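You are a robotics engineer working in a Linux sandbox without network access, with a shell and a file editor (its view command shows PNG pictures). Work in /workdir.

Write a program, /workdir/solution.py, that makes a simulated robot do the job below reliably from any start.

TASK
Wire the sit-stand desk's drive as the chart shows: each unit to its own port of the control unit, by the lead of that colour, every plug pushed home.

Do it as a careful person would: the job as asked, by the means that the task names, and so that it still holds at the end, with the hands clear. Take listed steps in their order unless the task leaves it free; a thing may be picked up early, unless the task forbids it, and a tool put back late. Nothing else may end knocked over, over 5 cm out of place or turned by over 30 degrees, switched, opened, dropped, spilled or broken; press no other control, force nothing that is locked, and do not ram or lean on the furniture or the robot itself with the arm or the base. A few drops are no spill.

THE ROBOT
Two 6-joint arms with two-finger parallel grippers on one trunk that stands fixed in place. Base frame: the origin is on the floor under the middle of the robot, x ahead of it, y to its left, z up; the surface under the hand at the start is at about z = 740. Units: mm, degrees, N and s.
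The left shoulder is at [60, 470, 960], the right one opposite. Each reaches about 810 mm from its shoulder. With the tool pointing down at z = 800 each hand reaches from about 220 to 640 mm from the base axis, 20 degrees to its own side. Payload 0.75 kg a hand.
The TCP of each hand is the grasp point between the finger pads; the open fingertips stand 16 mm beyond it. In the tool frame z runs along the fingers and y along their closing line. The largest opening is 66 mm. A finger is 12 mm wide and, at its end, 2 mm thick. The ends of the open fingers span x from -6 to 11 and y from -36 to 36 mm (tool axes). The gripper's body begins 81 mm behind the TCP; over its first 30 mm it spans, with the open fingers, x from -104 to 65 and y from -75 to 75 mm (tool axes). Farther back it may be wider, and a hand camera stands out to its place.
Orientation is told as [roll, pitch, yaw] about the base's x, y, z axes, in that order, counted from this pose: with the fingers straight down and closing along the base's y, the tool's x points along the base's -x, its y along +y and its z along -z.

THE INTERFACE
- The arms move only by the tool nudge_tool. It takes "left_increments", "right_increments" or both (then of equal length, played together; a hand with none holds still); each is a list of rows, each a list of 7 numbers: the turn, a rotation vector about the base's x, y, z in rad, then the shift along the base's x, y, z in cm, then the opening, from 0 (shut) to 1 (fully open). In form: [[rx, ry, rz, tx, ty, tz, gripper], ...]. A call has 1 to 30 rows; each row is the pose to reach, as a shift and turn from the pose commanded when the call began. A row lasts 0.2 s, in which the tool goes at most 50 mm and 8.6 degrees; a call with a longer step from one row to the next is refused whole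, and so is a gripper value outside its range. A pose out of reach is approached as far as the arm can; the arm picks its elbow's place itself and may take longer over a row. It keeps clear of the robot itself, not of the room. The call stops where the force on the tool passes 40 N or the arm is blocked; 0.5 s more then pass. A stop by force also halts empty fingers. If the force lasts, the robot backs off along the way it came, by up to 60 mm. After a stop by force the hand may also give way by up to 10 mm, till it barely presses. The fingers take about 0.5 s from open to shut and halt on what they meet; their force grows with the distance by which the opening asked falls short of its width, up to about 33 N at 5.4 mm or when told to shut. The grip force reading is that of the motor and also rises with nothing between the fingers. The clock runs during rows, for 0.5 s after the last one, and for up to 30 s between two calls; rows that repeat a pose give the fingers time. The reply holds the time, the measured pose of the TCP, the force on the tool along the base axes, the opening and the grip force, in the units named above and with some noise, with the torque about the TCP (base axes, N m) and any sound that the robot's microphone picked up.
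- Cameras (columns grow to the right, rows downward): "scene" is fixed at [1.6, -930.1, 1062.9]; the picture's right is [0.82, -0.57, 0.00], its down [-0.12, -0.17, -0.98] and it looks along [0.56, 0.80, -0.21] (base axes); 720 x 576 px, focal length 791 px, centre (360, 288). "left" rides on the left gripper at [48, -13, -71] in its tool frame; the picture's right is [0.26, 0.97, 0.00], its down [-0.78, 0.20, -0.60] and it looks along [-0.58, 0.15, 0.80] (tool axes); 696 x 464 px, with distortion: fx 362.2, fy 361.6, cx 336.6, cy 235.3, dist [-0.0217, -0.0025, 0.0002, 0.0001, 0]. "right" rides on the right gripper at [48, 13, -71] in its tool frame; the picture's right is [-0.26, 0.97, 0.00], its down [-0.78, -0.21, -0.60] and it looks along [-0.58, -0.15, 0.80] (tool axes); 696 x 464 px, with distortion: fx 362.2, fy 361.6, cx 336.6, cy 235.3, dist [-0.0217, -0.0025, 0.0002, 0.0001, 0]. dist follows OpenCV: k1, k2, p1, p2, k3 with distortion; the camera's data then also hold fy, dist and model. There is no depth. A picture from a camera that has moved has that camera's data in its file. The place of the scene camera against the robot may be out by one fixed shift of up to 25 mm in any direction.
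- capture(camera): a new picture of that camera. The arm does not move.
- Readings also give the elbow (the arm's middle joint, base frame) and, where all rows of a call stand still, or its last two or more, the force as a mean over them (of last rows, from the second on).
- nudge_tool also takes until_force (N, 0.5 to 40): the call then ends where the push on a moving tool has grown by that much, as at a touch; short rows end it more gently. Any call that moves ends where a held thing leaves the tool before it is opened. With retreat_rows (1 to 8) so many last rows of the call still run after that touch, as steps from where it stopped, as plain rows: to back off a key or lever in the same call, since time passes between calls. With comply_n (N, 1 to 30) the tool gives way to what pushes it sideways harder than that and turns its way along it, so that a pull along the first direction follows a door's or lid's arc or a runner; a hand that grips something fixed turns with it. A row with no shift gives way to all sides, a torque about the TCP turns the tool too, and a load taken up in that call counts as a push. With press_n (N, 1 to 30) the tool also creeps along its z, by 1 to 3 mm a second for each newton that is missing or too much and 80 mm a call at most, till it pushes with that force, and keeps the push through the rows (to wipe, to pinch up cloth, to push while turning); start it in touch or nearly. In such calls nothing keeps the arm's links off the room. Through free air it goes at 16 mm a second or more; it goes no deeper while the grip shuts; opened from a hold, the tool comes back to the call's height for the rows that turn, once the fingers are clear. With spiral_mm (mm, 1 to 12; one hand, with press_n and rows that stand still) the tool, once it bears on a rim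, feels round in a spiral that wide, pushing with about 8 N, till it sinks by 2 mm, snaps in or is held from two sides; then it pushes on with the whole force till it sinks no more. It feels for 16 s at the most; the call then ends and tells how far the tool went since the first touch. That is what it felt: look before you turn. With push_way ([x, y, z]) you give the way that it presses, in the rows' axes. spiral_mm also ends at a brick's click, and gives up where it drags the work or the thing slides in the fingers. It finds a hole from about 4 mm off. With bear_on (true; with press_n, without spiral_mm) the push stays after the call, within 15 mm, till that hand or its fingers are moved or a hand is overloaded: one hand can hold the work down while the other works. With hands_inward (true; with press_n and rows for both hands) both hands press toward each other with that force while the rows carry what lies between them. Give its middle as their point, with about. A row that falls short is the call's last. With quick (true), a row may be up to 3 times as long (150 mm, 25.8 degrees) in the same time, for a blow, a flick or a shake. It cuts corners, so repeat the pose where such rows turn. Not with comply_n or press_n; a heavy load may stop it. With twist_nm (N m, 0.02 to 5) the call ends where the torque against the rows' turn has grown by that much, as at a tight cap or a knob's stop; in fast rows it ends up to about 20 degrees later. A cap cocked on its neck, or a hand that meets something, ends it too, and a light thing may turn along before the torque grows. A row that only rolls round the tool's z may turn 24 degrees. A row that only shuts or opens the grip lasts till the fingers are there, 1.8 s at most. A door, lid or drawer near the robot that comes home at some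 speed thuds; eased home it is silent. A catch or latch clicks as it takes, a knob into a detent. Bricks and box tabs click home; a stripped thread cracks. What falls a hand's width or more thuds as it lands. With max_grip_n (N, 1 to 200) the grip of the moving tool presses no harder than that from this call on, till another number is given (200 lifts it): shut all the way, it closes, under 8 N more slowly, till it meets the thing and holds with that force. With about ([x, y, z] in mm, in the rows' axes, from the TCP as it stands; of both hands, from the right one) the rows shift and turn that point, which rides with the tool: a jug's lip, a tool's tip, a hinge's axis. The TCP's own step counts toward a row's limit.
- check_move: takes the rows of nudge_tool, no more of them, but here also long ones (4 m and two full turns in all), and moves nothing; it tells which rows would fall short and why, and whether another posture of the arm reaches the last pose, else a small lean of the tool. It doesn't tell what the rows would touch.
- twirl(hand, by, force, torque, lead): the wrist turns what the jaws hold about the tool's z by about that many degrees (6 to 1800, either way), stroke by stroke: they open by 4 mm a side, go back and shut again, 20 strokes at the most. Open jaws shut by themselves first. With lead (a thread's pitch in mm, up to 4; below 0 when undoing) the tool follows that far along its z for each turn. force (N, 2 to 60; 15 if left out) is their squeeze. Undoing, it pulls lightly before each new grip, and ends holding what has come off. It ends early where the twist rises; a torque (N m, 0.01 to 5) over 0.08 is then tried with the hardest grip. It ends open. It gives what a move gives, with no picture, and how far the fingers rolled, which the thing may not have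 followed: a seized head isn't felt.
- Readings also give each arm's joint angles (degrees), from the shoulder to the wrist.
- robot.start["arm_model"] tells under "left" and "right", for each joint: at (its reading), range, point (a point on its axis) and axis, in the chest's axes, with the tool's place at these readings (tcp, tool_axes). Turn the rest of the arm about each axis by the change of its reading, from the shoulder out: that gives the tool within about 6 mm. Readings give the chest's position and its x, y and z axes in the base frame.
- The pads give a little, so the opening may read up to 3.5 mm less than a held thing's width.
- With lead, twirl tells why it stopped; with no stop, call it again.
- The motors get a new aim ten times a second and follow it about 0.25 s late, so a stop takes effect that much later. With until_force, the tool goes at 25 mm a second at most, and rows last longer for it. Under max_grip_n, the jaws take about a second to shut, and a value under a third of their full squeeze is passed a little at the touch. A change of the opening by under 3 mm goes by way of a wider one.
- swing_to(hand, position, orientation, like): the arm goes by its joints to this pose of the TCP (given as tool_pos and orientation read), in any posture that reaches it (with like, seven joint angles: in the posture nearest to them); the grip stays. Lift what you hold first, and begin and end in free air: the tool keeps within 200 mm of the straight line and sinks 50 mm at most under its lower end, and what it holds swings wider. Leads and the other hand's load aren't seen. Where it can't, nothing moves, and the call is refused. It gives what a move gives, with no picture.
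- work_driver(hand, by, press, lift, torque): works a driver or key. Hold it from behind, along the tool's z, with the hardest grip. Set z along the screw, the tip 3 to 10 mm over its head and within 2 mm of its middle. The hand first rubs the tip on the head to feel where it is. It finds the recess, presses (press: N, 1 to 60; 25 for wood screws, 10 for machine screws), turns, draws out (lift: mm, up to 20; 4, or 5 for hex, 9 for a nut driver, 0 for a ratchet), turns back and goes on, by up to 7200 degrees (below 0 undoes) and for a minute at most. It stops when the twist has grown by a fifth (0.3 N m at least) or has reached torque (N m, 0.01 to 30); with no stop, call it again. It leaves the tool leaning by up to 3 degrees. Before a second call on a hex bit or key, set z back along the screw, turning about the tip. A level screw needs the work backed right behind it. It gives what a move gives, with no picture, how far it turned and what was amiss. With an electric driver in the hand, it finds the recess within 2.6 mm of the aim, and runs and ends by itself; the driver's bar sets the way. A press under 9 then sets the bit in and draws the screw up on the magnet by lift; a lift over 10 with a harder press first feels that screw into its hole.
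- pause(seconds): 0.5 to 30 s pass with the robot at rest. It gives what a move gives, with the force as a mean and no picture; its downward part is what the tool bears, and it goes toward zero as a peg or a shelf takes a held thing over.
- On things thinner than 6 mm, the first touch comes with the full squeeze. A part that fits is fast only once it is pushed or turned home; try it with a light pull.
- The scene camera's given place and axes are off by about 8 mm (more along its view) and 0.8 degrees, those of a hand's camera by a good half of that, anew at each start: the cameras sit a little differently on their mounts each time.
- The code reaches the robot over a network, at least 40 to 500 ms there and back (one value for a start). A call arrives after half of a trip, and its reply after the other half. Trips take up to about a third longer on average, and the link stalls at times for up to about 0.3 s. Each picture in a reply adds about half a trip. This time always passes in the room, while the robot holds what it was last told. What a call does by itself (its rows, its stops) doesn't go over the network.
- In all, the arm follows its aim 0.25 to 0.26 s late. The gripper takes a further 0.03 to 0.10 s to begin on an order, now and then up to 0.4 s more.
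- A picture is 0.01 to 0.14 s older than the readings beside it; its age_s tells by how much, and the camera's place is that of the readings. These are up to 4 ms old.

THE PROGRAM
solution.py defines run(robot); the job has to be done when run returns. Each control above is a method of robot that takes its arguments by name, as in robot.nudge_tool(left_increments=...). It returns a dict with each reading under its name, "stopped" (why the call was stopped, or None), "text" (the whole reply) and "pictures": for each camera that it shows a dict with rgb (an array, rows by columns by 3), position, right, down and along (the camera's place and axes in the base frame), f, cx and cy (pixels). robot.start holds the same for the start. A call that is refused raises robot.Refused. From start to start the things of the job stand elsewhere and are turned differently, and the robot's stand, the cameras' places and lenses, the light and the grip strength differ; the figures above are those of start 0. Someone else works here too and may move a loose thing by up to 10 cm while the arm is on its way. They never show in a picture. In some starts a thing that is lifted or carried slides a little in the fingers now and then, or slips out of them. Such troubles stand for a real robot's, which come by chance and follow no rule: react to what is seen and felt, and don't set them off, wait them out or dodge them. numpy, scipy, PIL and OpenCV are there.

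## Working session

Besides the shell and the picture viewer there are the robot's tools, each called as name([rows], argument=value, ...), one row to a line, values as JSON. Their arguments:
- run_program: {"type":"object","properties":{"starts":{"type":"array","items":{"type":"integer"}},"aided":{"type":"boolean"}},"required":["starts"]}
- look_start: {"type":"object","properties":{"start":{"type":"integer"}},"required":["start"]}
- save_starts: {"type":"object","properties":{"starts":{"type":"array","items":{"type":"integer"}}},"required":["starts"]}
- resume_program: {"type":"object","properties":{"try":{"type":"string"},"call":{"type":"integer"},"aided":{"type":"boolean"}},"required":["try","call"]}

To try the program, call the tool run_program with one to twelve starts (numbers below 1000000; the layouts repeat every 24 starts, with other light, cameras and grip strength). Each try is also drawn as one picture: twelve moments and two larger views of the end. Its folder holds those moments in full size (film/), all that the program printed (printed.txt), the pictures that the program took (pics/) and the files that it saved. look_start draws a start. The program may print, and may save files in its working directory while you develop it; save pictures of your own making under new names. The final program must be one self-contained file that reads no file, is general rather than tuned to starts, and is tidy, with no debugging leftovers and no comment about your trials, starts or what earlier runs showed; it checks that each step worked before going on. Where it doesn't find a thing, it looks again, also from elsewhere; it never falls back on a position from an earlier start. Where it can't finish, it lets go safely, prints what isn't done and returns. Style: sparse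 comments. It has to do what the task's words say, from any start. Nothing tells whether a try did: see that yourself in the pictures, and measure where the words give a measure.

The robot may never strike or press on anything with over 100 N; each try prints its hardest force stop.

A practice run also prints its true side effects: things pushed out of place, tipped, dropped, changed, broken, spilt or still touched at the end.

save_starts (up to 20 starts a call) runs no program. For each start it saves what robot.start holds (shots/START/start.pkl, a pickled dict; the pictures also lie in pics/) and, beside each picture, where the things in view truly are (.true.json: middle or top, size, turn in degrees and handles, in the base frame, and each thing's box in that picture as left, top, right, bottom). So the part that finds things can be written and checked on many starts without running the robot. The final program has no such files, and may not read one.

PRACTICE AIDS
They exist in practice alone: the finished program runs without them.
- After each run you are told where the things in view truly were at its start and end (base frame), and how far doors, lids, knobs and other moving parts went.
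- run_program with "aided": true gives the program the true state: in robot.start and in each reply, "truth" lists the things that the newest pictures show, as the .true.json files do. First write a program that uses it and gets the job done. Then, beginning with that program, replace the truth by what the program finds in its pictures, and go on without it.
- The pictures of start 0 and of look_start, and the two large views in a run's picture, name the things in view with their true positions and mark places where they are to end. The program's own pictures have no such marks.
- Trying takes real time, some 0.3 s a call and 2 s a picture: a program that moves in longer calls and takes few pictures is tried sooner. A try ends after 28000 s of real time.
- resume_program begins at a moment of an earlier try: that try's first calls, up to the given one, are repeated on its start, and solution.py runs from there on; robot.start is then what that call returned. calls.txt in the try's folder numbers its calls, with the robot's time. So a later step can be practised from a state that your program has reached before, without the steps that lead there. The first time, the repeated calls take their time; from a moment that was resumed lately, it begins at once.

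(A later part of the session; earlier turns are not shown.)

```bash
cd /workdir && ls && wc -l src/*.py dev/*.py && cat build.sh && ./build.sh && python3 -c "import ast;ast.parse(open('solution.py').read())" && cat src/p5_job.py
```

```text
__pycache__
build.sh
dev
exp
pics
runs
shots
solution.py
src
start0
   281 src/p1_geometry.py
   360 src/p2_vision.py
   159 src/p3_model.py
   155 src/p4_arm.py
   466 src/p5_job.py
     9 dev/a1.py
    13 dev/a2.py
    27 dev/a3.py
   105 dev/ba0.py
    44 dev/ba1.py
    29 dev/ba2.py
    25 dev/ba3.py
    23 dev/ba4.py
    25 dev/ba5.py
    24 dev/base0.py
    76 dev/debug_tail.py
    24 dev/fing.py
    25 dev/fing2.py
    59 dev/fing3.py
    20 dev/geo0.py
    38 dev/kin0.py
    28 dev/layouts.py
    49 dev/lib.py
    14 dev/mont.py
    11 dev/pics.py
    14 dev/pushes.py
    18 dev/reach.py
    21 dev/shoves.py
     5 dev/sub.py
    15 dev/t_behind.py
    16 dev/t_board.py
    28 dev/t_choose.py
    26 dev/t_dims.py
    41 dev/t_dims2.py
    21 dev/t_est.py
    16 dev/t_fing.py
    11 dev/t_hand.py
    15 dev/t_order.py
    17 dev/t_plug.py
    27 dev/t_seat.py
    20 dev/t_seat2.py
    20 dev/t_seat3.py
    36 dev/t_slip.py
    22 dev/t_stiff.py
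    16 dev/t_stiff2.py
    19 dev/t_stiff3.py
  2513 total
#!/bin/sh
cd /workdir
cat src/p*.py > solution.py
[ "$1" = final ] || cat dev/debug_tail.py >> solution.py
python3 -m py_compile solution.py && wc -l solution.py
1497 solution.py


LEANS = (9, 12, 15, 20, 25, 30, 35, 40, 45)
BODY_X, BOOT_X = -16, -35
MOST_FAILURES = 7
# Sockets by their distance from the middle, in the usual order. The short leads hang in the air
# once they are plugged in, so they come last; till then their plugs may wait at the places given.
ORDER = (100, 60, 20, 280, 390, 190)
SHORT = {20: 150, 190: 215}


def grip_on(colour, lean, x=BODY_X, height=1.8):
    """The tool in the frame of a plug that it holds: fingers leaning forward, their ends that high."""
    axes = euler(pitch=-lean) @ DOWN
    lowest = min((axes @ (point - FINGERTIP))[2] for point in FINGER[1:4])
    return pose(np.array([x, 0, height - PLUGS[colour][0][2] / 2 - lowest]) - axes @ FINGERTIP, axes)


def behind(lean):
    """The tool in the frame of a plug that it pushes from behind, the fingers astride the lead."""
    axes = euler(pitch=-lean) @ DOWN
    return pose(np.array([-30, 0, -1]) - axes @ FINGER[3], axes)


def drawn_back(tool, distance):
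    return tool @ pose((0, 0, -distance))


class End:
    """One end of a lead: where it is to go and where it was last seen."""

    def __init__(self, name, y, colour, owner):
        self.name, self.colour, self.inner, self.y = name, colour, name != owner, y
        self.socket, self.width, self.tip = pose((0, y, SOCKET_Z)), PLUGS[colour][0][1], PLUGS[colour][1][0]
        self.at, self.known, self.seated, self.snapped, self.home = None, False, False, False, False
        self.failures = self.misses = self.shifts = 0

    def covers(self, plug):
        """How much this end, once it is home, is in the way of gripping that plug, from 0 to 1."""
        x, y = middle(plug)[:2]
        width = np.interp(x, (-75, -50), (22, 35))
        return ramp(x, -200, -160) * (1 - ramp(abs(y - self.y), width, width + 12))

    @property
    def level(self):
        """Its pose without the roll, which the fingers take out, and flat on the table unless it plainly isn't."""
        _, pitch, yaw = angles(self.at)
        x, y, z = middle(self.at)
        rest = TABLE_Z + PLUGS[self.colour][0][2] / 2
        axes = euler(0, pitch * ramp(abs(pitch), 3, 7), yaw)
        return pose((x, y, rest + (z - rest) * ramp(z - rest, 1.2, 3.5)), axes) @ pose(-MIDDLE)


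class Job:
    def __init__(self, robot):
        self.robot, self.belief = robot, Belief(robot.start)
        self.arms = {side: Arm(robot, self.belief, side) for side in SIDES}
        self.ends = [End(*socket) for socket in sockets()]
        self.parked, self.surveys, self.stirred = set(), 0, False
        for side, arm in self.arms.items():
            arm.study(Picture(robot.start["pictures"][side]))

    def loose(self, colour=None):
        return [end for end in self.ends if not end.seated and colour in (None, end.colour)]

    def look(self, arm, held=None):
        return arm.look([(end.colour, end.at) for end in self.ends if end.seated], held)

    def travel(self, arm, *goals):
        """Moves the empty hand, above the leads."""
        rise = [shifted(arm.tool, z=95 - arm.tool[2, 3])] if arm.tool[2, 3] < 80 else []
        arm.move(*rise, *goals, opening=66, pace=45)

    def park(self, arm):
        if arm.side not in self.parked:
            self.travel(arm, shifted(arm.tool, -20, z=max(5, 140 - arm.tool[2, 3])),
                        inv(self.belief.base()) @ pose((340, 400 * arm.sign, 1000), DOWN))
            self.parked.add(arm.side)

    def use(self, arm):
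        for other in self.arms.values():
            if other is not arm:
                self.park(other)
        self.parked.discard(arm.side)

    def ease(self, arm, goal):
        """How comfortably the arm takes that pose; below 0 it can't."""
        wrist = apply(self.belief.base() @ goal, (0, 0, -200)) - arm.chain.points[1]
        if np.linalg.norm(wrist) > 620:
            return -1
        bearing = -np.degrees(np.arctan2(wrist[1], wrist[0]))
        q = self.belief.joints(arm.side, goal, np.array([bearing, 30, 90, 0, 55, bearing]))
        if q is None or abs(q[3]) > 100:
            return -1
        return min((598 - arm.chain.stretch(q)) / 35, (q[4] - 4) / 16, (165 - abs(q[5])) / 20, 1)

    def overview(self, y, ahead=0):
        x = max(-215, 270 - self.belief.base()[0, 3]) + ahead
        return pose((x, y, 235), euler(pitch=np.degrees((x + 215) / 300)) @ DOWN)

    def survey(self):
        """Looks along the whole table, from other places each time, and notes where the plugs lie."""
        places, ahead = ((85, 255, 425), (25, 190, 355, 510), (135, 300, 465))[self.surveys % 3], 25 * (self.surveys % 2)
        self.surveys, self.stirred, seen = self.surveys + 1, False, []
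        for arm in sorted(self.arms.values(), key=lambda arm: arm.side in self.parked):
            self.use(arm)
            for y in places:
                try:
                    self.travel(arm, self.overview(y * arm.sign, ahead))
                except Setback:
                    continue
                plan = Plan(self.look(arm))
                seen += [(colour, found) for colour in PLUGS if self.loose(colour) for found in plan.plugs(colour)]
        for colour in PLUGS:
            ends, found = self.loose(colour), distinct(found for shade, found in seen if shade == colour)
            self.assign(ends, [at for _, at in found[:len(ends)]])

    def assign(self, ends, found):
        def cost(end, at):
            if end.at is None or end.colour != "black":
                return ((at[1, 3] - end.y) / 30) ** 2
            return min(between(at, end.at), 25) + 0.1 * between(at, end.at)

        if len(found) < len(ends) and ends[0].colour == "black" and self.surveys < 3:
            ends, found = [end for end in ends if not end.inner], [at for at in found if abs(at[1, 3]) > 250]
        for end in ends:
            end.known = False
        costs = np.array([[cost(end, at) for at in found] for end in ends]).reshape(len(ends), len(found))
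        for i, j in zip(*linear_sum_assignment(costs)):
            ends[i].at, ends[i].known = found[j], True
            print("  ", ends[i].name, ends[i].colour, found[j][:3, 3], angles(found[j]))

    def next_end(self):
        """The end to do now, so that plugs that are home cover the loose ones least."""
        todo = [end for end in self.ends if end.known and not end.home and end.failures < MOST_FAILURES]

        def harm(first, later):
            early = ORDER.index(abs(first.y)) > ORDER.index(abs(later.y))
            weighty = first.y * later.y > 0 and (abs(first.y) in SHORT or first.inner != later.inner)
            cover = 0 if later.seated else first.covers(later.at)
            return 0.3 * cover + early * (0.4 if weighty else 0.02) + 0.5 * (first.failures > later.failures + 1)

        harms = {(a, b): harm(a, b) for a in todo for b in todo if a is not b}

        @functools.cache
        def best(rest):
            options = [(sum(harms[a, b] for b in rest if b is not a) + best(tuple(b for b in rest if b is not a))[0], a)
                       for a in rest]
            return min(options, key=lambda option: option[0], default=(0, None))

        return best(tuple(todo))[1]

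    def clash(self, end, tool, gap):
        """How deep the hand would reach into the table, the board, the units or the plugs in them, mm."""
        boxes = [*BOARD.solids, ((-280, -700, -99), (0, 700, -4))]
        boxes += [((-65, other.y - 9, 30), (0, other.y + 9, 50)) for other in self.ends if other.seated and other is not end]
        points, boxes = apply(tool, hand_points(gap))[:, None], np.array(boxes)
        return max(0, np.minimum(points - boxes[:, 0], boxes[:, 1] - points).min(2).max() + 2)

    def choose(self, end):
        """The arm and the grip, and whether these bring the plug home or only to a better place."""
        options, height = [], (1.8, 5.0)[end.misses % 2]
        for x, gap in ((BODY_X, end.width + 12), (BOOT_X, 20)):
            for lean in LEANS:
                grip = grip_on(end.colour, lean, x, height if x == BODY_X else 1.8)
                cost = abs(lean - 15) / 30 + 0.6 * self.clash(end, end.level @ grip, gap) + 0.5 * (x == BOOT_X)
                for arm in self.arms.values():
                    ease = self.ease(arm, end.level @ grip)
                    seat = self.ease(arm, shifted(end.socket, 5) @ grip) if ease > 0 and x == BODY_X else -1
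                    if seat > 0:
                        stubborn = end.misses % 4 == 2 and not end.seated
                        options.append((min(ease, seat) - cost + (-3 if stubborn else 3), arm, grip, True))
                    elif ease > 0 and not end.seated:
                        options.append((ease - cost, arm, grip, False))
            if any(worth > 1 for worth, *_ in options):
                break
        if not options:
            raise Setback("it is out of reach")
        return max(options, key=lambda option: option[0])[1:]

    def locate(self, arm, end, grip):
        """Finds the plug afresh, from farther off if need be, and tells how far it was from where it was last seen."""
        near = shifted(drawn_back(end.level @ grip, 105), -15, z=15)
        far = self.overview(0.5 * (end.y + near[1, 3]))
        others = [other.at for other in self.loose(end.colour) if other is not end and other.known]
        end.known = False
        for views in ((shifted(near, z=25), near), (far,)):
            self.travel(arm, *views)
            found = [at for _, at in Plan(self.look(arm)).plugs(end.colour)
                     if all(between(at, other) > min(15, between(at, end.at)) for other in others)]
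            at = min(found, key=lambda at: between(at, end.at), default=None)
            if at is not None and between(at, end.at) < (25 if end.colour == "black" else 200):
                moved, end.at, end.known = between(at, end.at), at, True
                print("found", round(moved, 1), at[:3, 3], angles(at))
                return moved if views[-1] is near else np.inf
        raise Setback("it isn't where it was")

    def follow(self, arm, end):
        picture = self.look(arm)
        fit = fit_plug(picture, end.colour, inv(picture.camera) @ end.at, spread(2, 2, 0.8, 3, 1.5, 3), (9, 6, 4, 3, 2), picture.fingers)
        print("follow", round(fit.share, 2), log(inv(end.at) @ picture.camera @ fit.at))
        if fit.share > 0.4:
            end.at = picture.camera @ fit.at

    def grasp(self, arm, end, grip, by_boot):
        """Takes hold of the plug and gives its pose in the tool's frame."""
        def over(distance):
            return drawn_back(end.level @ grip, distance)

        arm.move(over(70), over(48), opening=20 if by_boot else end.width + 12)
        arm.move(over(34))
        arm.move(over(24))
        if end.seated:
            self.look(arm)
        else:
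            self.follow(arm, end)
        end.misses += 1
        for distance in (15, 9, 4, 0):
            arm.move(over(distance), pace=7)
        offset = log(inv(end.level) @ arm.tool @ inv(grip))
        arm.grip(0)
        print("gap", arm.gap, "offset", offset)
        if not (2 < arm.gap < 14 if by_boot else end.width - 3 < arm.gap < end.width + 0.7):
            if end.seated and arm.gap < 8 and end.misses > 1:
                end.seated = end.snapped = end.known = False
            raise Setback("the fingers missed it")
        end.misses = 0
        return inv(exp(offset * (1, 0, 1, 0, 1, 0)) @ grip)

    def lay(self, arm, end, grip):
        """Puts the held plug down in the open, near its socket."""
        others = [other for other in self.ends if other is not end]
        best_y = np.sign(end.y) * SHORT.get(abs(end.y), abs(end.y))

        def cost(spot):
            x, y = spot[:2, 3]
            crowd = sum(1 - ramp(np.hypot(0.4 * (x + 20 - other.at[0, 3]), y - other.at[1, 3]), 25, 55)
                        for other in others if other.known and not other.seated)
            cover = sum(other.covers(spot) for other in others if other.seated or other.colour != end.colour)
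            way = (abs(y - best_y) + abs(x + 110)) / 150 + between(spot, end.at) / 400
            return crowd + cover + way + 9 * (abs(y) > 530 or self.ease(arm, spot @ grip) < 0.2)

        spot = min((lying(end.colour, x, best_y + y, 0) for x in (-70, -100, -135, -170) for y in range(-150, 151, 15)), key=cost)
        print("lay", spot[:3, 3])
        arm.move(self.lifted(arm), shifted(spot @ grip, z=50), shifted(spot @ grip, z=12), pace=20, free=False)
        arm.move(shifted(spot @ grip, z=3), pace=5, free=False)
        end.at = spot

    def lifted(self, arm):
        x, _, z = arm.tool[:3, 3]
        return shifted(arm.tool, min(0, -90 - x), z=max(0, 65 - z))

    def check(self, arm, end, held, doubt):
        """Where the plug sits in the fingers now: as it was gripped, unless it has plainly slid."""
        if arm.gap < end.width - 5:
            end.known = False
            raise Setback("it slipped out")
        picture = self.look(arm, (end.colour, held))
        tool = inv(self.belief.mount(arm.side))
        near = picture.silhouette(tool, finger_hulls(arm.gap)[2 * (arm.sign < 0):][:2], 1)
        firm = fit_plug(picture, end.colour, tool @ held, spread(0.7, 0.4, 0.7, 0.5, 1, 0.6), covered=near)
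        loose = [fit_plug(picture, end.colour, tool @ held, spread(2.5 * k, 0.4, 1.7 * k, 0.5, 4 * k, 0.7), covered=near, thorough=True)
                 for k in (1, 2, 3)]
        slid = max(loose, key=lambda fit: fit.share - 0.03 * loose.index(fit))
        print("check", *[x for fit in (firm, slid) for x in (round(fit.share, 2), log(inv(tool @ held) @ fit.at))])
        if slid.share > max(firm.share + (0.04 if doubt else 0.13), 0.45):
            print("SLID")
            return (inv(tool) @ slid.at,) * 2
        return held, inv(tool) @ firm.at if firm.share > 0.4 else held

    def press(self, arm, end, held, most):
        """Pushes along the socket, harder where it sticks, till the plug snaps. Tells whether it pushed its hardest."""
        force, arm.snapped = 0.0, False
        off = log(inv(end.socket) @ arm.tool @ held)
        for _ in range(20):
            before = off[0]
            going = arm.push(held, force, shifted(end.socket, min(before + (1.5 if force else 2.2), 3)) @ inv(held))
            off = log(inv(end.socket) @ arm.tool @ held)
            print("push", force, off, arm.force)
            force += 3.5 * (off[0] - before < 0.9 and off[0] < 2)
            if arm.snapped or not going or force > (most if off[0] > 3 - end.tip else 8):
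                break
            if off[0] > 4 or np.abs(off[1:3]).max() > 4.5:
                break
        arm.push(held, 0)
        end.snapped |= arm.snapped
        return off[0], force > most

    def insert(self, arm, end, gripped):
        """Brings the held plug's tip well into its socket."""
        held = gripped

        def at(x):
            return shifted(end.socket, x - end.tip) @ inv(held)

        arm.move(self.lifted(arm), shifted(at(-60), z=20), shifted(at(-50), z=5), at(-42), pace=20)
        for attempt, aside in enumerate((0, 0, 1.3 * (-1) ** end.failures)):
            for steps in ((-36, -30), (-25, -20, -16, -12)):
                for x in steps:
                    arm.move(at(x), pace=7)
                gripped, held = self.check(arm, end, gripped, doubt=attempt == 1)
            held = held @ pose((0, 0, -aside))
            for x in (-8, -5, -2):
                arm.move(at(x), pace=7)
                print(x, log(inv(end.socket) @ arm.tool @ held), arm.force)
            depth, _ = self.press(arm, end, held, 11)
            if arm.snapped or depth > 3.5 - end.tip:
                end.at, end.seated = shifted(end.socket, 0 if arm.snapped else -4.5), True
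                return
            print("NOT IN")
            for force in (3, 8):
                arm.push(held, -force, shifted(end.socket, (arm.tool @ held)[0, 3] - 3) @ inv(held))
            arm.move(shifted(arm.tool, -15), at(-44), pace=5, free=False)
        raise Setback("it won't go in")

    def shove(self, arm, end):
        """Pushes a plug that stands in its socket home from behind, where it can't slide in the fingers."""
        lean = max(LEANS, key=lambda lean: self.ease(arm, end.socket @ behind(lean)) - abs(lean - 24) / 25)

        def at(x):
            return shifted(end.socket, end.at[0, 3] + x, z=max(-3, middle(end.at)[2] - SOCKET_Z)) @ behind(lean)

        arm.grip(end.width + 10)
        for _ in range(3):
            arm.move(at(-8), at(-14), opening=end.width + 10, pace=7, free=False)
            arm.move(at(-18), pace=7)
            arm.move(at(-13), pace=7)
            self.verify(self.look(arm), end)
            if angles(end.at)[1] < -9:
                raise Setback("it droops in the socket")
            arm.move(at(-9), pace=7)
            arm.grip(9.5)
            for x in (-6, -3):
                arm.move(at(x), pace=7, free=False)
                print("behind", x, log(inv(end.socket) @ arm.tool @ inv(behind(lean))), arm.force, arm.gap)
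            _, hardest = self.press(arm, end, inv(behind(lean)), 15 if end.snapped else 25)
            if arm.snapped or hardest:
                return
            print("NO SNAP")

    def release(self, arm, end):
        arm.grip(min(end.width, arm.gap + 6) + 10)
        arm.move(shifted(drawn_back(arm.tool, 20), z=10), pace=10, free=False)
        arm.move(shifted(drawn_back(arm.tool, 20), z=12), opening=66)

    def look_down(self, y, arms):
        """A picture from above the sockets about that y."""
        views = [(self.ease(arm, view) - abs(lean - 12) / 30, arm, view) for arm in arms for lean in LEANS
                 for view in [pose((-10 - 1.4 * lean, y, 112), euler(pitch=-lean) @ DOWN)]]
        _, arm, view = max(views, key=lambda option: option[0])
        self.use(arm)
        self.travel(arm, view)
        return self.look(arm)

    def verify(self, picture, end):
        """Judges from a picture, and by the snap, how the plug stands in its socket."""
        fits = [fit_seated(picture, end.colour, end.socket, *how) for how in ((0,), (2,), (4.5,), (6, 15))]
        trust = 0.02 * max(end.failures - 1, 0) + (0.035 if end.snapped else -0.05)
        ratings = np.array([fit.score + 0.3 * fit.share for fit in fits]) + (trust, 0, 0, -0.06)
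        best = fits[np.argmax(ratings)]
        print("seat", end.name, end.snapped, ratings, round(best.share, 2), best.count, log(inv(end.socket) @ picture.camera @ best.at))
        if best.share > 0.45 and best.count > 40:
            end.home = best is fits[0]
            end.at = end.socket if end.home else picture.camera @ best.at
        else:
            end.home = end.snapped and (end.failures > 1 or best.count <= 40)

    def approach(self, end):
        """Brings the best arm above the plug."""
        arm, moved = None, np.inf
        for _ in range(5):
            chosen, grip, whole = self.choose(end)
            if chosen is arm and moved < 12:
                print("====", end.name, end.colour, arm.side, round(-angles(grip[:3, :3] @ DOWN)[1]), whole, end.seated, grip[:3, 3])
                return arm, grip, whole
            arm = chosen
            self.use(arm)
            if end.seated:
                self.travel(arm, drawn_back(end.level @ grip, 90))
            moved = 0 if end.seated else self.locate(arm, end, grip)
        raise Setback("it doesn't lie still")

    def carry(self, arm, end, grip, held, whole):
        try:
            arm.move(shifted(arm.tool, 0.3 * min(0, -70 - end.at[0, 3]), z=10), pace=6)
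            if whole:
                self.insert(arm, end, held)
        finally:
            if arm.gap < 1.5 or "left the tool" in str(arm.reply["stopped"]):
                end.known = False
            elif not end.seated:
                self.lay(arm, end, grip)

    def handle(self, end, aside=False):
        """Takes a plug home, or only aside."""
        arm, grip, whole = self.approach(end)
        try:
            held = self.grasp(arm, end, grip, apply(grip, FINGERTIP)[0] < -28)
            if end.seated:
                arm.move(shifted(end.socket, end.at[0, 3]) @ inv(held), pace=3, free=False)
                self.press(arm, end, held, 15)
            else:
                self.stirred |= end.inner
                self.carry(arm, end, grip, held, whole and not aside)
            if end.seated and not arm.snapped:
                self.shove(arm, end)
        finally:
            self.release(arm, end)
        if end.seated:
            self.verify(self.look_down(end.y, [arm]), end)

    def connect(self, end):
        for other in self.loose():
            if other is not end and other.known and other.shifts < 2 and not end.seated and end.covers(other.at) > 0.5:
                other.shifts += 1
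                print("ASIDE", other.name)
                self.handle(other, aside=True)
                return
        end.failures += 1
        self.handle(end)
        end.failures -= end.home

    def inspect(self):
        """A last look at every plug that is thought to be home."""
        for y in (390, 235, 60, -60, -235, -390):
            picture = self.look_down(y, self.arms.values())
            for end in self.ends:
                if end.home and abs(end.y - y) < 50:
                    self.verify(picture, end)

    def work(self):
        inspections = 0
        while True:
            end = self.next_end()
            wanted = [end for end in self.ends if not end.home and end.failures < MOST_FAILURES]
            if end and all(other.known or other.at is None for other in wanted) and (end.inner or not self.stirred):
                try:
                    self.connect(end)
                except Setback as trouble:
                    print(f"{end.name}: {trouble}")
            elif wanted:
                self.survey()
                for end in wanted:
                    end.failures += 2 * (not end.known)
                    end.at = end.at if end.known else None
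            elif inspections < 3:
                before = [end.home for end in self.ends]
                self.inspect()
                inspections += 3 if before == [end.home for end in self.ends] else 1
            else:
                return


def run(robot):
    job = Job(robot)
    try:
        job.work()
    except (Setback, robot.Refused) as trouble:
        print(f"Had to stop: {trouble}")
    for arm in sorted(job.arms.values(), key=lambda arm: arm.tool[2, 3]):
        try:
            job.park(arm)
        except (Setback, robot.Refused):
            arm.grip(66)
    left = [end.name for end in job.ends if not end.home]
    print(f"Not plugged in: {', '.join(left)}." if left else "All twelve plugs are home.")
```

```bash
cd /workdir && cat src/p4_arm.py dev/debug_tail.py
```

```text
class Setback(Exception):
    """A step didn't work and may be tried again."""


class Arm:
    """Moves one arm by true poses on the board, making up for sag and friction in its joints.

    A Kalman filter learns by how much the command must lead each joint: a passing bias, a share
    for gravity and a share for friction. It also learns where the command itself stands.
    """

    BIAS, SAG, DRAG, AIM = (np.arange(6) + 6 * k for k in range(4))
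    FRICTION = np.array([0.14, 0.9, 0.45, 0.15, 0.18, 0.17])
    STIFFNESS = np.array([62, 125, 160, 70, 115, 12]) / 3.283
    JITTER = spread(0.45, 0.45, 0.45, 0.04, 0.04, 0.04)

    def __init__(self, robot, belief, side):
        self.robot, self.belief, self.side, self.chain = robot, belief, side, belief.chains[side]
        self.sign = 1 if side == "left" else -1
        self.snapped = False
        self.take(robot.start)
        self.aim, self.opening = read_tool(robot.start, side), 66.0
        self.lead = np.r_[np.zeros(6), 0, -0.14, -0.12, -1, -1, 0, self.FRICTION, np.zeros(6)]
        self.doubt = spread(*[0.1] * 6, 0, 0.04, 0.04, 0.7, 0.7, 0, *0.25 * self.FRICTION, 6, 6, 8, 1, 1, 1)
        self.way, self.finger_views = np.zeros(6), 0

    def take(self, reply):
        self.reply, self.gap = reply, reply[self.side + "_finger_gap"]
        self.snapped |= "snap" in str(reply.get("heard"))
        self.q = self.chain.sharpen(read_tool(reply, self.side), np.array(reply[self.side + "_joint angles"])[JOINTS])

    @property
    def tool(self):
        return self.belief.tool(self.side, self.q)

    def command(self, q, way):
        return q + self.lead[self.BIAS] + self.lead[self.SAG] * self.chain.load(q) + self.lead[self.DRAG] * way

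    def lose_aim(self, aim):
        self.aim = aim
        self.doubt[self.AIM] = self.doubt[:, self.AIM] = 0
        self.doubt[self.AIM, self.AIM] = np.square([6, 6, 8, 1, 1, 1])

    def send(self, commands, openings, **options):
        """Plays joint commands; tells whether they ran to their end."""
        poses, last = [], self.aim
        for command, opening in zip(commands, openings):
            goal = self.chain.forward(command)
            distance, angle = apart(last, goal)
            parts = int(max(distance / 48, angle / 8.3)) + 1
            poses += [(blend(last, goal, (k + 1) / parts), opening) for k in range(parts)]
            last = goal
        for first in range(0, len(poses), 30):
            rows = [[*Rotation.from_matrix(at[:3, :3] @ self.aim[:3, :3].T).as_rotvec(),
                     *(at[:3, 3] - self.aim[:3, 3]) / 10, opening / 66] for at, opening in poses[first:first + 30]]
            self.take(self.robot.nudge_tool(**{self.side + "_increments": np.array(rows).tolist()}, **options))
            self.aim, self.opening = poses[first:first + 30][-1]
            if self.reply["stopped"] or "out of reach" in self.reply["text"]:
                self.lose_aim(read_tool(self.reply, self.side))
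                return False
        return True

    def route(self, goals, pace):
        path, at = [self.q], self.tool
        for n, goal in enumerate(goals):
            distance, angle = apart(at, goal)
            steps = int(max(distance / pace, angle / 6)) + 1
            shares = list(np.arange(1, steps + 1) / steps)
            if n == len(goals) - 1 and distance / steps > 6:
                shares.insert(-1, 1 - 0.25 / steps)
            for share in shares:
                q = self.belief.joints(self.side, blend(at, goal, share), path[-1])
                if q is None or self.chain.stretch(q) > 603 or (np.abs(q[3:]) > (172, 120, 172)).any():
                    raise Setback("out of reach")
                path.append(q)
            at = goal

    def move(self, *goals, opening=None, pace=35, free=True):
        """Straight lines through the goals."""
        path = self.route(goals, pace)
        way, run, commands = np.zeros(6), np.zeros(6), []
        for before, q in zip(path, path[1:]):
            step = q - before
            turned = (np.abs(step) > 0.025 / (len(path) - 1)) & (np.sign(step) != way)
            way, run = np.where(turned, np.sign(step), way), np.where(turned, 0, run) + np.abs(step)
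            commands.append(self.command(q, way))
        if len(commands) > 2:
            commands.append(commands[-1])
        self.way, travel = way, np.abs(path[-1] - path[0])
        self.doubt[self.BIAS, self.BIAS] += (0.002 * travel.sum() + 0.008) ** 2
        self.doubt[self.DRAG, self.DRAG] += ((0.0003 * travel.sum() + 0.002) * self.FRICTION) ** 2
        if not self.send(commands, [self.opening if opening is None else opening] * len(commands)):
            raise Setback(self.reply["stopped"] or "out of reach")
        if free:
            direct, moved = run > np.abs(np.diff(path, axis=0)).sum(0) - 0.05, self.q - path[0]
            self.learn(commands[-1], np.where(direct, np.where(np.abs(moved) > 0.06, np.sign(moved), way), way * (run > 0.8)))

    def learn(self, command, way):
        """Joints that were sliding tell their lead."""
        into = np.linalg.inv(self.chain.slope(self.q))
        aimed = into @ np.block([[self.aim[:3, :3].T, np.zeros((3, 3))], [np.zeros((3, 3)), np.eye(3)]])
        told = way != 0
        slope = np.hstack([np.eye(6), np.diag(self.chain.load(self.q)), np.diag(way), -aimed])[told]
        noise = (into @ self.JITTER @ into.T + 0.03 ** 2 * np.eye(6))[told][:, told]
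        gain = self.doubt @ slope.T @ np.linalg.inv(slope @ self.doubt @ slope.T + noise)
        self.lead += gain @ (command - self.command(self.q, way))[told]
        self.doubt -= gain @ slope @ self.doubt
        self.lead[self.DRAG] = np.clip(self.lead[self.DRAG], 0.5 * self.FRICTION, 2 * self.FRICTION)
        self.aim = shifted(self.aim @ exp(self.lead[self.AIM] * (0, 0, 0, 1, 1, 1)), *self.lead[self.AIM[:3]])
        self.lead[self.AIM] = 0

    def push(self, held, force, goal=None):
        """Bends the joints so that they push along the held plug's axis, steering toward a goal if there is one.

        The friction of a stretched arm counts toward the force stop, so its shoulder and elbow are
        left standing under a hard push and the other joints do the work.
        """
        slope = adjoint(inv(held)) @ self.chain.slope(self.q)
        way = np.clip(15 * np.linalg.solve(slope, np.eye(6)[0]), -1, 1) * (0 if goal is None else np.copysign(1, force))
        drag = np.linalg.norm(np.linalg.solve(slope.T, self.STIFFNESS * self.lead[self.DRAG] * way)[:3])
        if goal is None or abs(force) + drag > 28:
            q, way = self.q, way * np.clip((24 - abs(force)) / (drag + 1), 0, 1)
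        else:
            q = self.route([goal], 50)[-1]
        back = np.zeros(2) if goal is None else np.clip((inv(self.tool @ held) @ goal @ held)[1:3, 3], -3, 3)
        load = np.r_[force, min(abs(force), 10) * back * (0.2, 0.1)]
        self.way, command = way, self.command(q, way) + load @ slope[:3] / self.STIFFNESS
        before = self.chain.solve(self.aim, self.q)
        return self.send([command if before is None else (before + command) / 2, command, command], [self.opening] * 3)

    def grip(self, opening):
        self.take(self.robot.nudge_tool(**{self.side + "_increments": [[0] * 6 + [opening / 66]] * 3}))
        self.opening = opening
        if self.reply["stopped"]:
            self.lose_aim(read_tool(self.reply, self.side))

    def look(self, plugs=(), held=None):
        """A picture with the camera's true place. Plugs on the board and in the hand are masked."""
        picture = Picture(self.robot.capture(camera=self.side)["pictures"][self.side])
        self.q = self.chain.sharpen(picture.read @ inv(self.belief.given[self.side]), self.q)
        return self.study(picture, plugs, held)

    def study(self, picture, plugs=(), held=None):
        if self.gap > 60 and self.finger_views < 3:
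            self.finger_views += self.belief.see_fingers(self.side, picture, self.gap)
        tool = inv(self.belief.mount(self.side))
        picture.fingers = picture.silhouette(tool, finger_hulls(self.gap), 4)
        picture.covered = picture.fingers.copy()
        for colour, at in [(colour, inv(self.tool) @ at) for colour, at in plugs] + [held] * bool(held):
            picture.covered |= picture.silhouette(tool @ at, plug_hull(colour), 5)
        picture.board = self.belief.see_board(self.side, self.q, picture)
        return picture


import pickle as _pickle
import traceback as _traceback
np.set_printoptions(suppress=True, precision=2, linewidth=200)
_LOG, _MOVES, _TEXT, _print = [], [], [], print
Arm.force = property(lambda self: np.array(self.reply[self.side + "_contact_force"]))


def print(*args):
    line = " ".join(str(a) for a in args)
    _TEXT.append(line)
    if ":" in line and not line.startswith("  ") or line.startswith(("All", "NO SNAP", "NOT IN", "ASIDE", "SLID", "lay")):
        _print(line[:1500])


class _Recorder:
    def __init__(self, robot):
        self.robot, self.Refused, self.start = robot, robot.Refused, robot.start
        _LOG.append(("start", {}, self.slim(robot.start)))

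    def slim(self, reply):
        out = dict(reply)
        out["pictures"] = {k: {a: b for a, b in v.items() if a != "rgb"} for k, v in reply.get("pictures", {}).items()}
        return out

    def __getattr__(self, name):
        def call(**kw):
            reply = getattr(self.robot, name)(**kw)
            _LOG.append((name, kw, self.slim(reply)))
            if name == "capture":
                print("   [pic %d]" % sum(l[0] == "capture" for l in _LOG), "call", len(_LOG) - 1, kw["camera"])
            else:
                extra = [t for t in reply["text"].split("chest axes")[1].split("\n")[1:] if not t.startswith("stops so")]
                if extra:
                    print("   !!", len(_LOG) - 1, reply["clock"], extra)
            return reply
        return call


_send, _run = Arm.send, run


def _logged_send(self, commands, openings, **options):
    before = self.q
    ok = _send(self, commands, openings, **options)
    _MOVES.append(dict(side=self.side, u=commands[-1], way=self.way, before=before, q=self.q, lead=self.lead.copy(), call=len(_LOG) - 1,
                       tool=self.tool, base=self.belief.base(), force=self.force, free=self.command(self.q, self.way)))
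    return ok


Arm.send = _logged_send
_study, _PICS = Arm.study, []


def _logged_study(self, picture, plugs=(), held=None):
    before = self.tool
    _study(self, picture, plugs, held)
    _PICS.append(dict(n=sum(l[0] == "capture" for l in _LOG), call=len(_LOG) - 1, side=self.side, q=self.q, camera=picture.camera, mount=self.belief.mount(self.side),
                      gap=self.gap, held=held, plugs=list(plugs), jump=log(inv(before) @ self.tool), board=picture.board and (picture.board.share, picture.board.count)))
    if not picture.board or np.abs(_PICS[-1]["jump"][:3]).max() > 1:
        print("   board", _PICS[-1]["board"], _PICS[-1]["jump"])
    return picture


Arm.study = _logged_study


def run(robot):
    try:
        _run(_Recorder(robot))
    except Exception:
        print(_traceback.format_exc()[-1400:])
    finally:
        open("debug.txt", "w").write("\n".join(_TEXT))
        _pickle.dump((_LOG, _MOVES, _PICS), open("log.pkl", "wb"))
```

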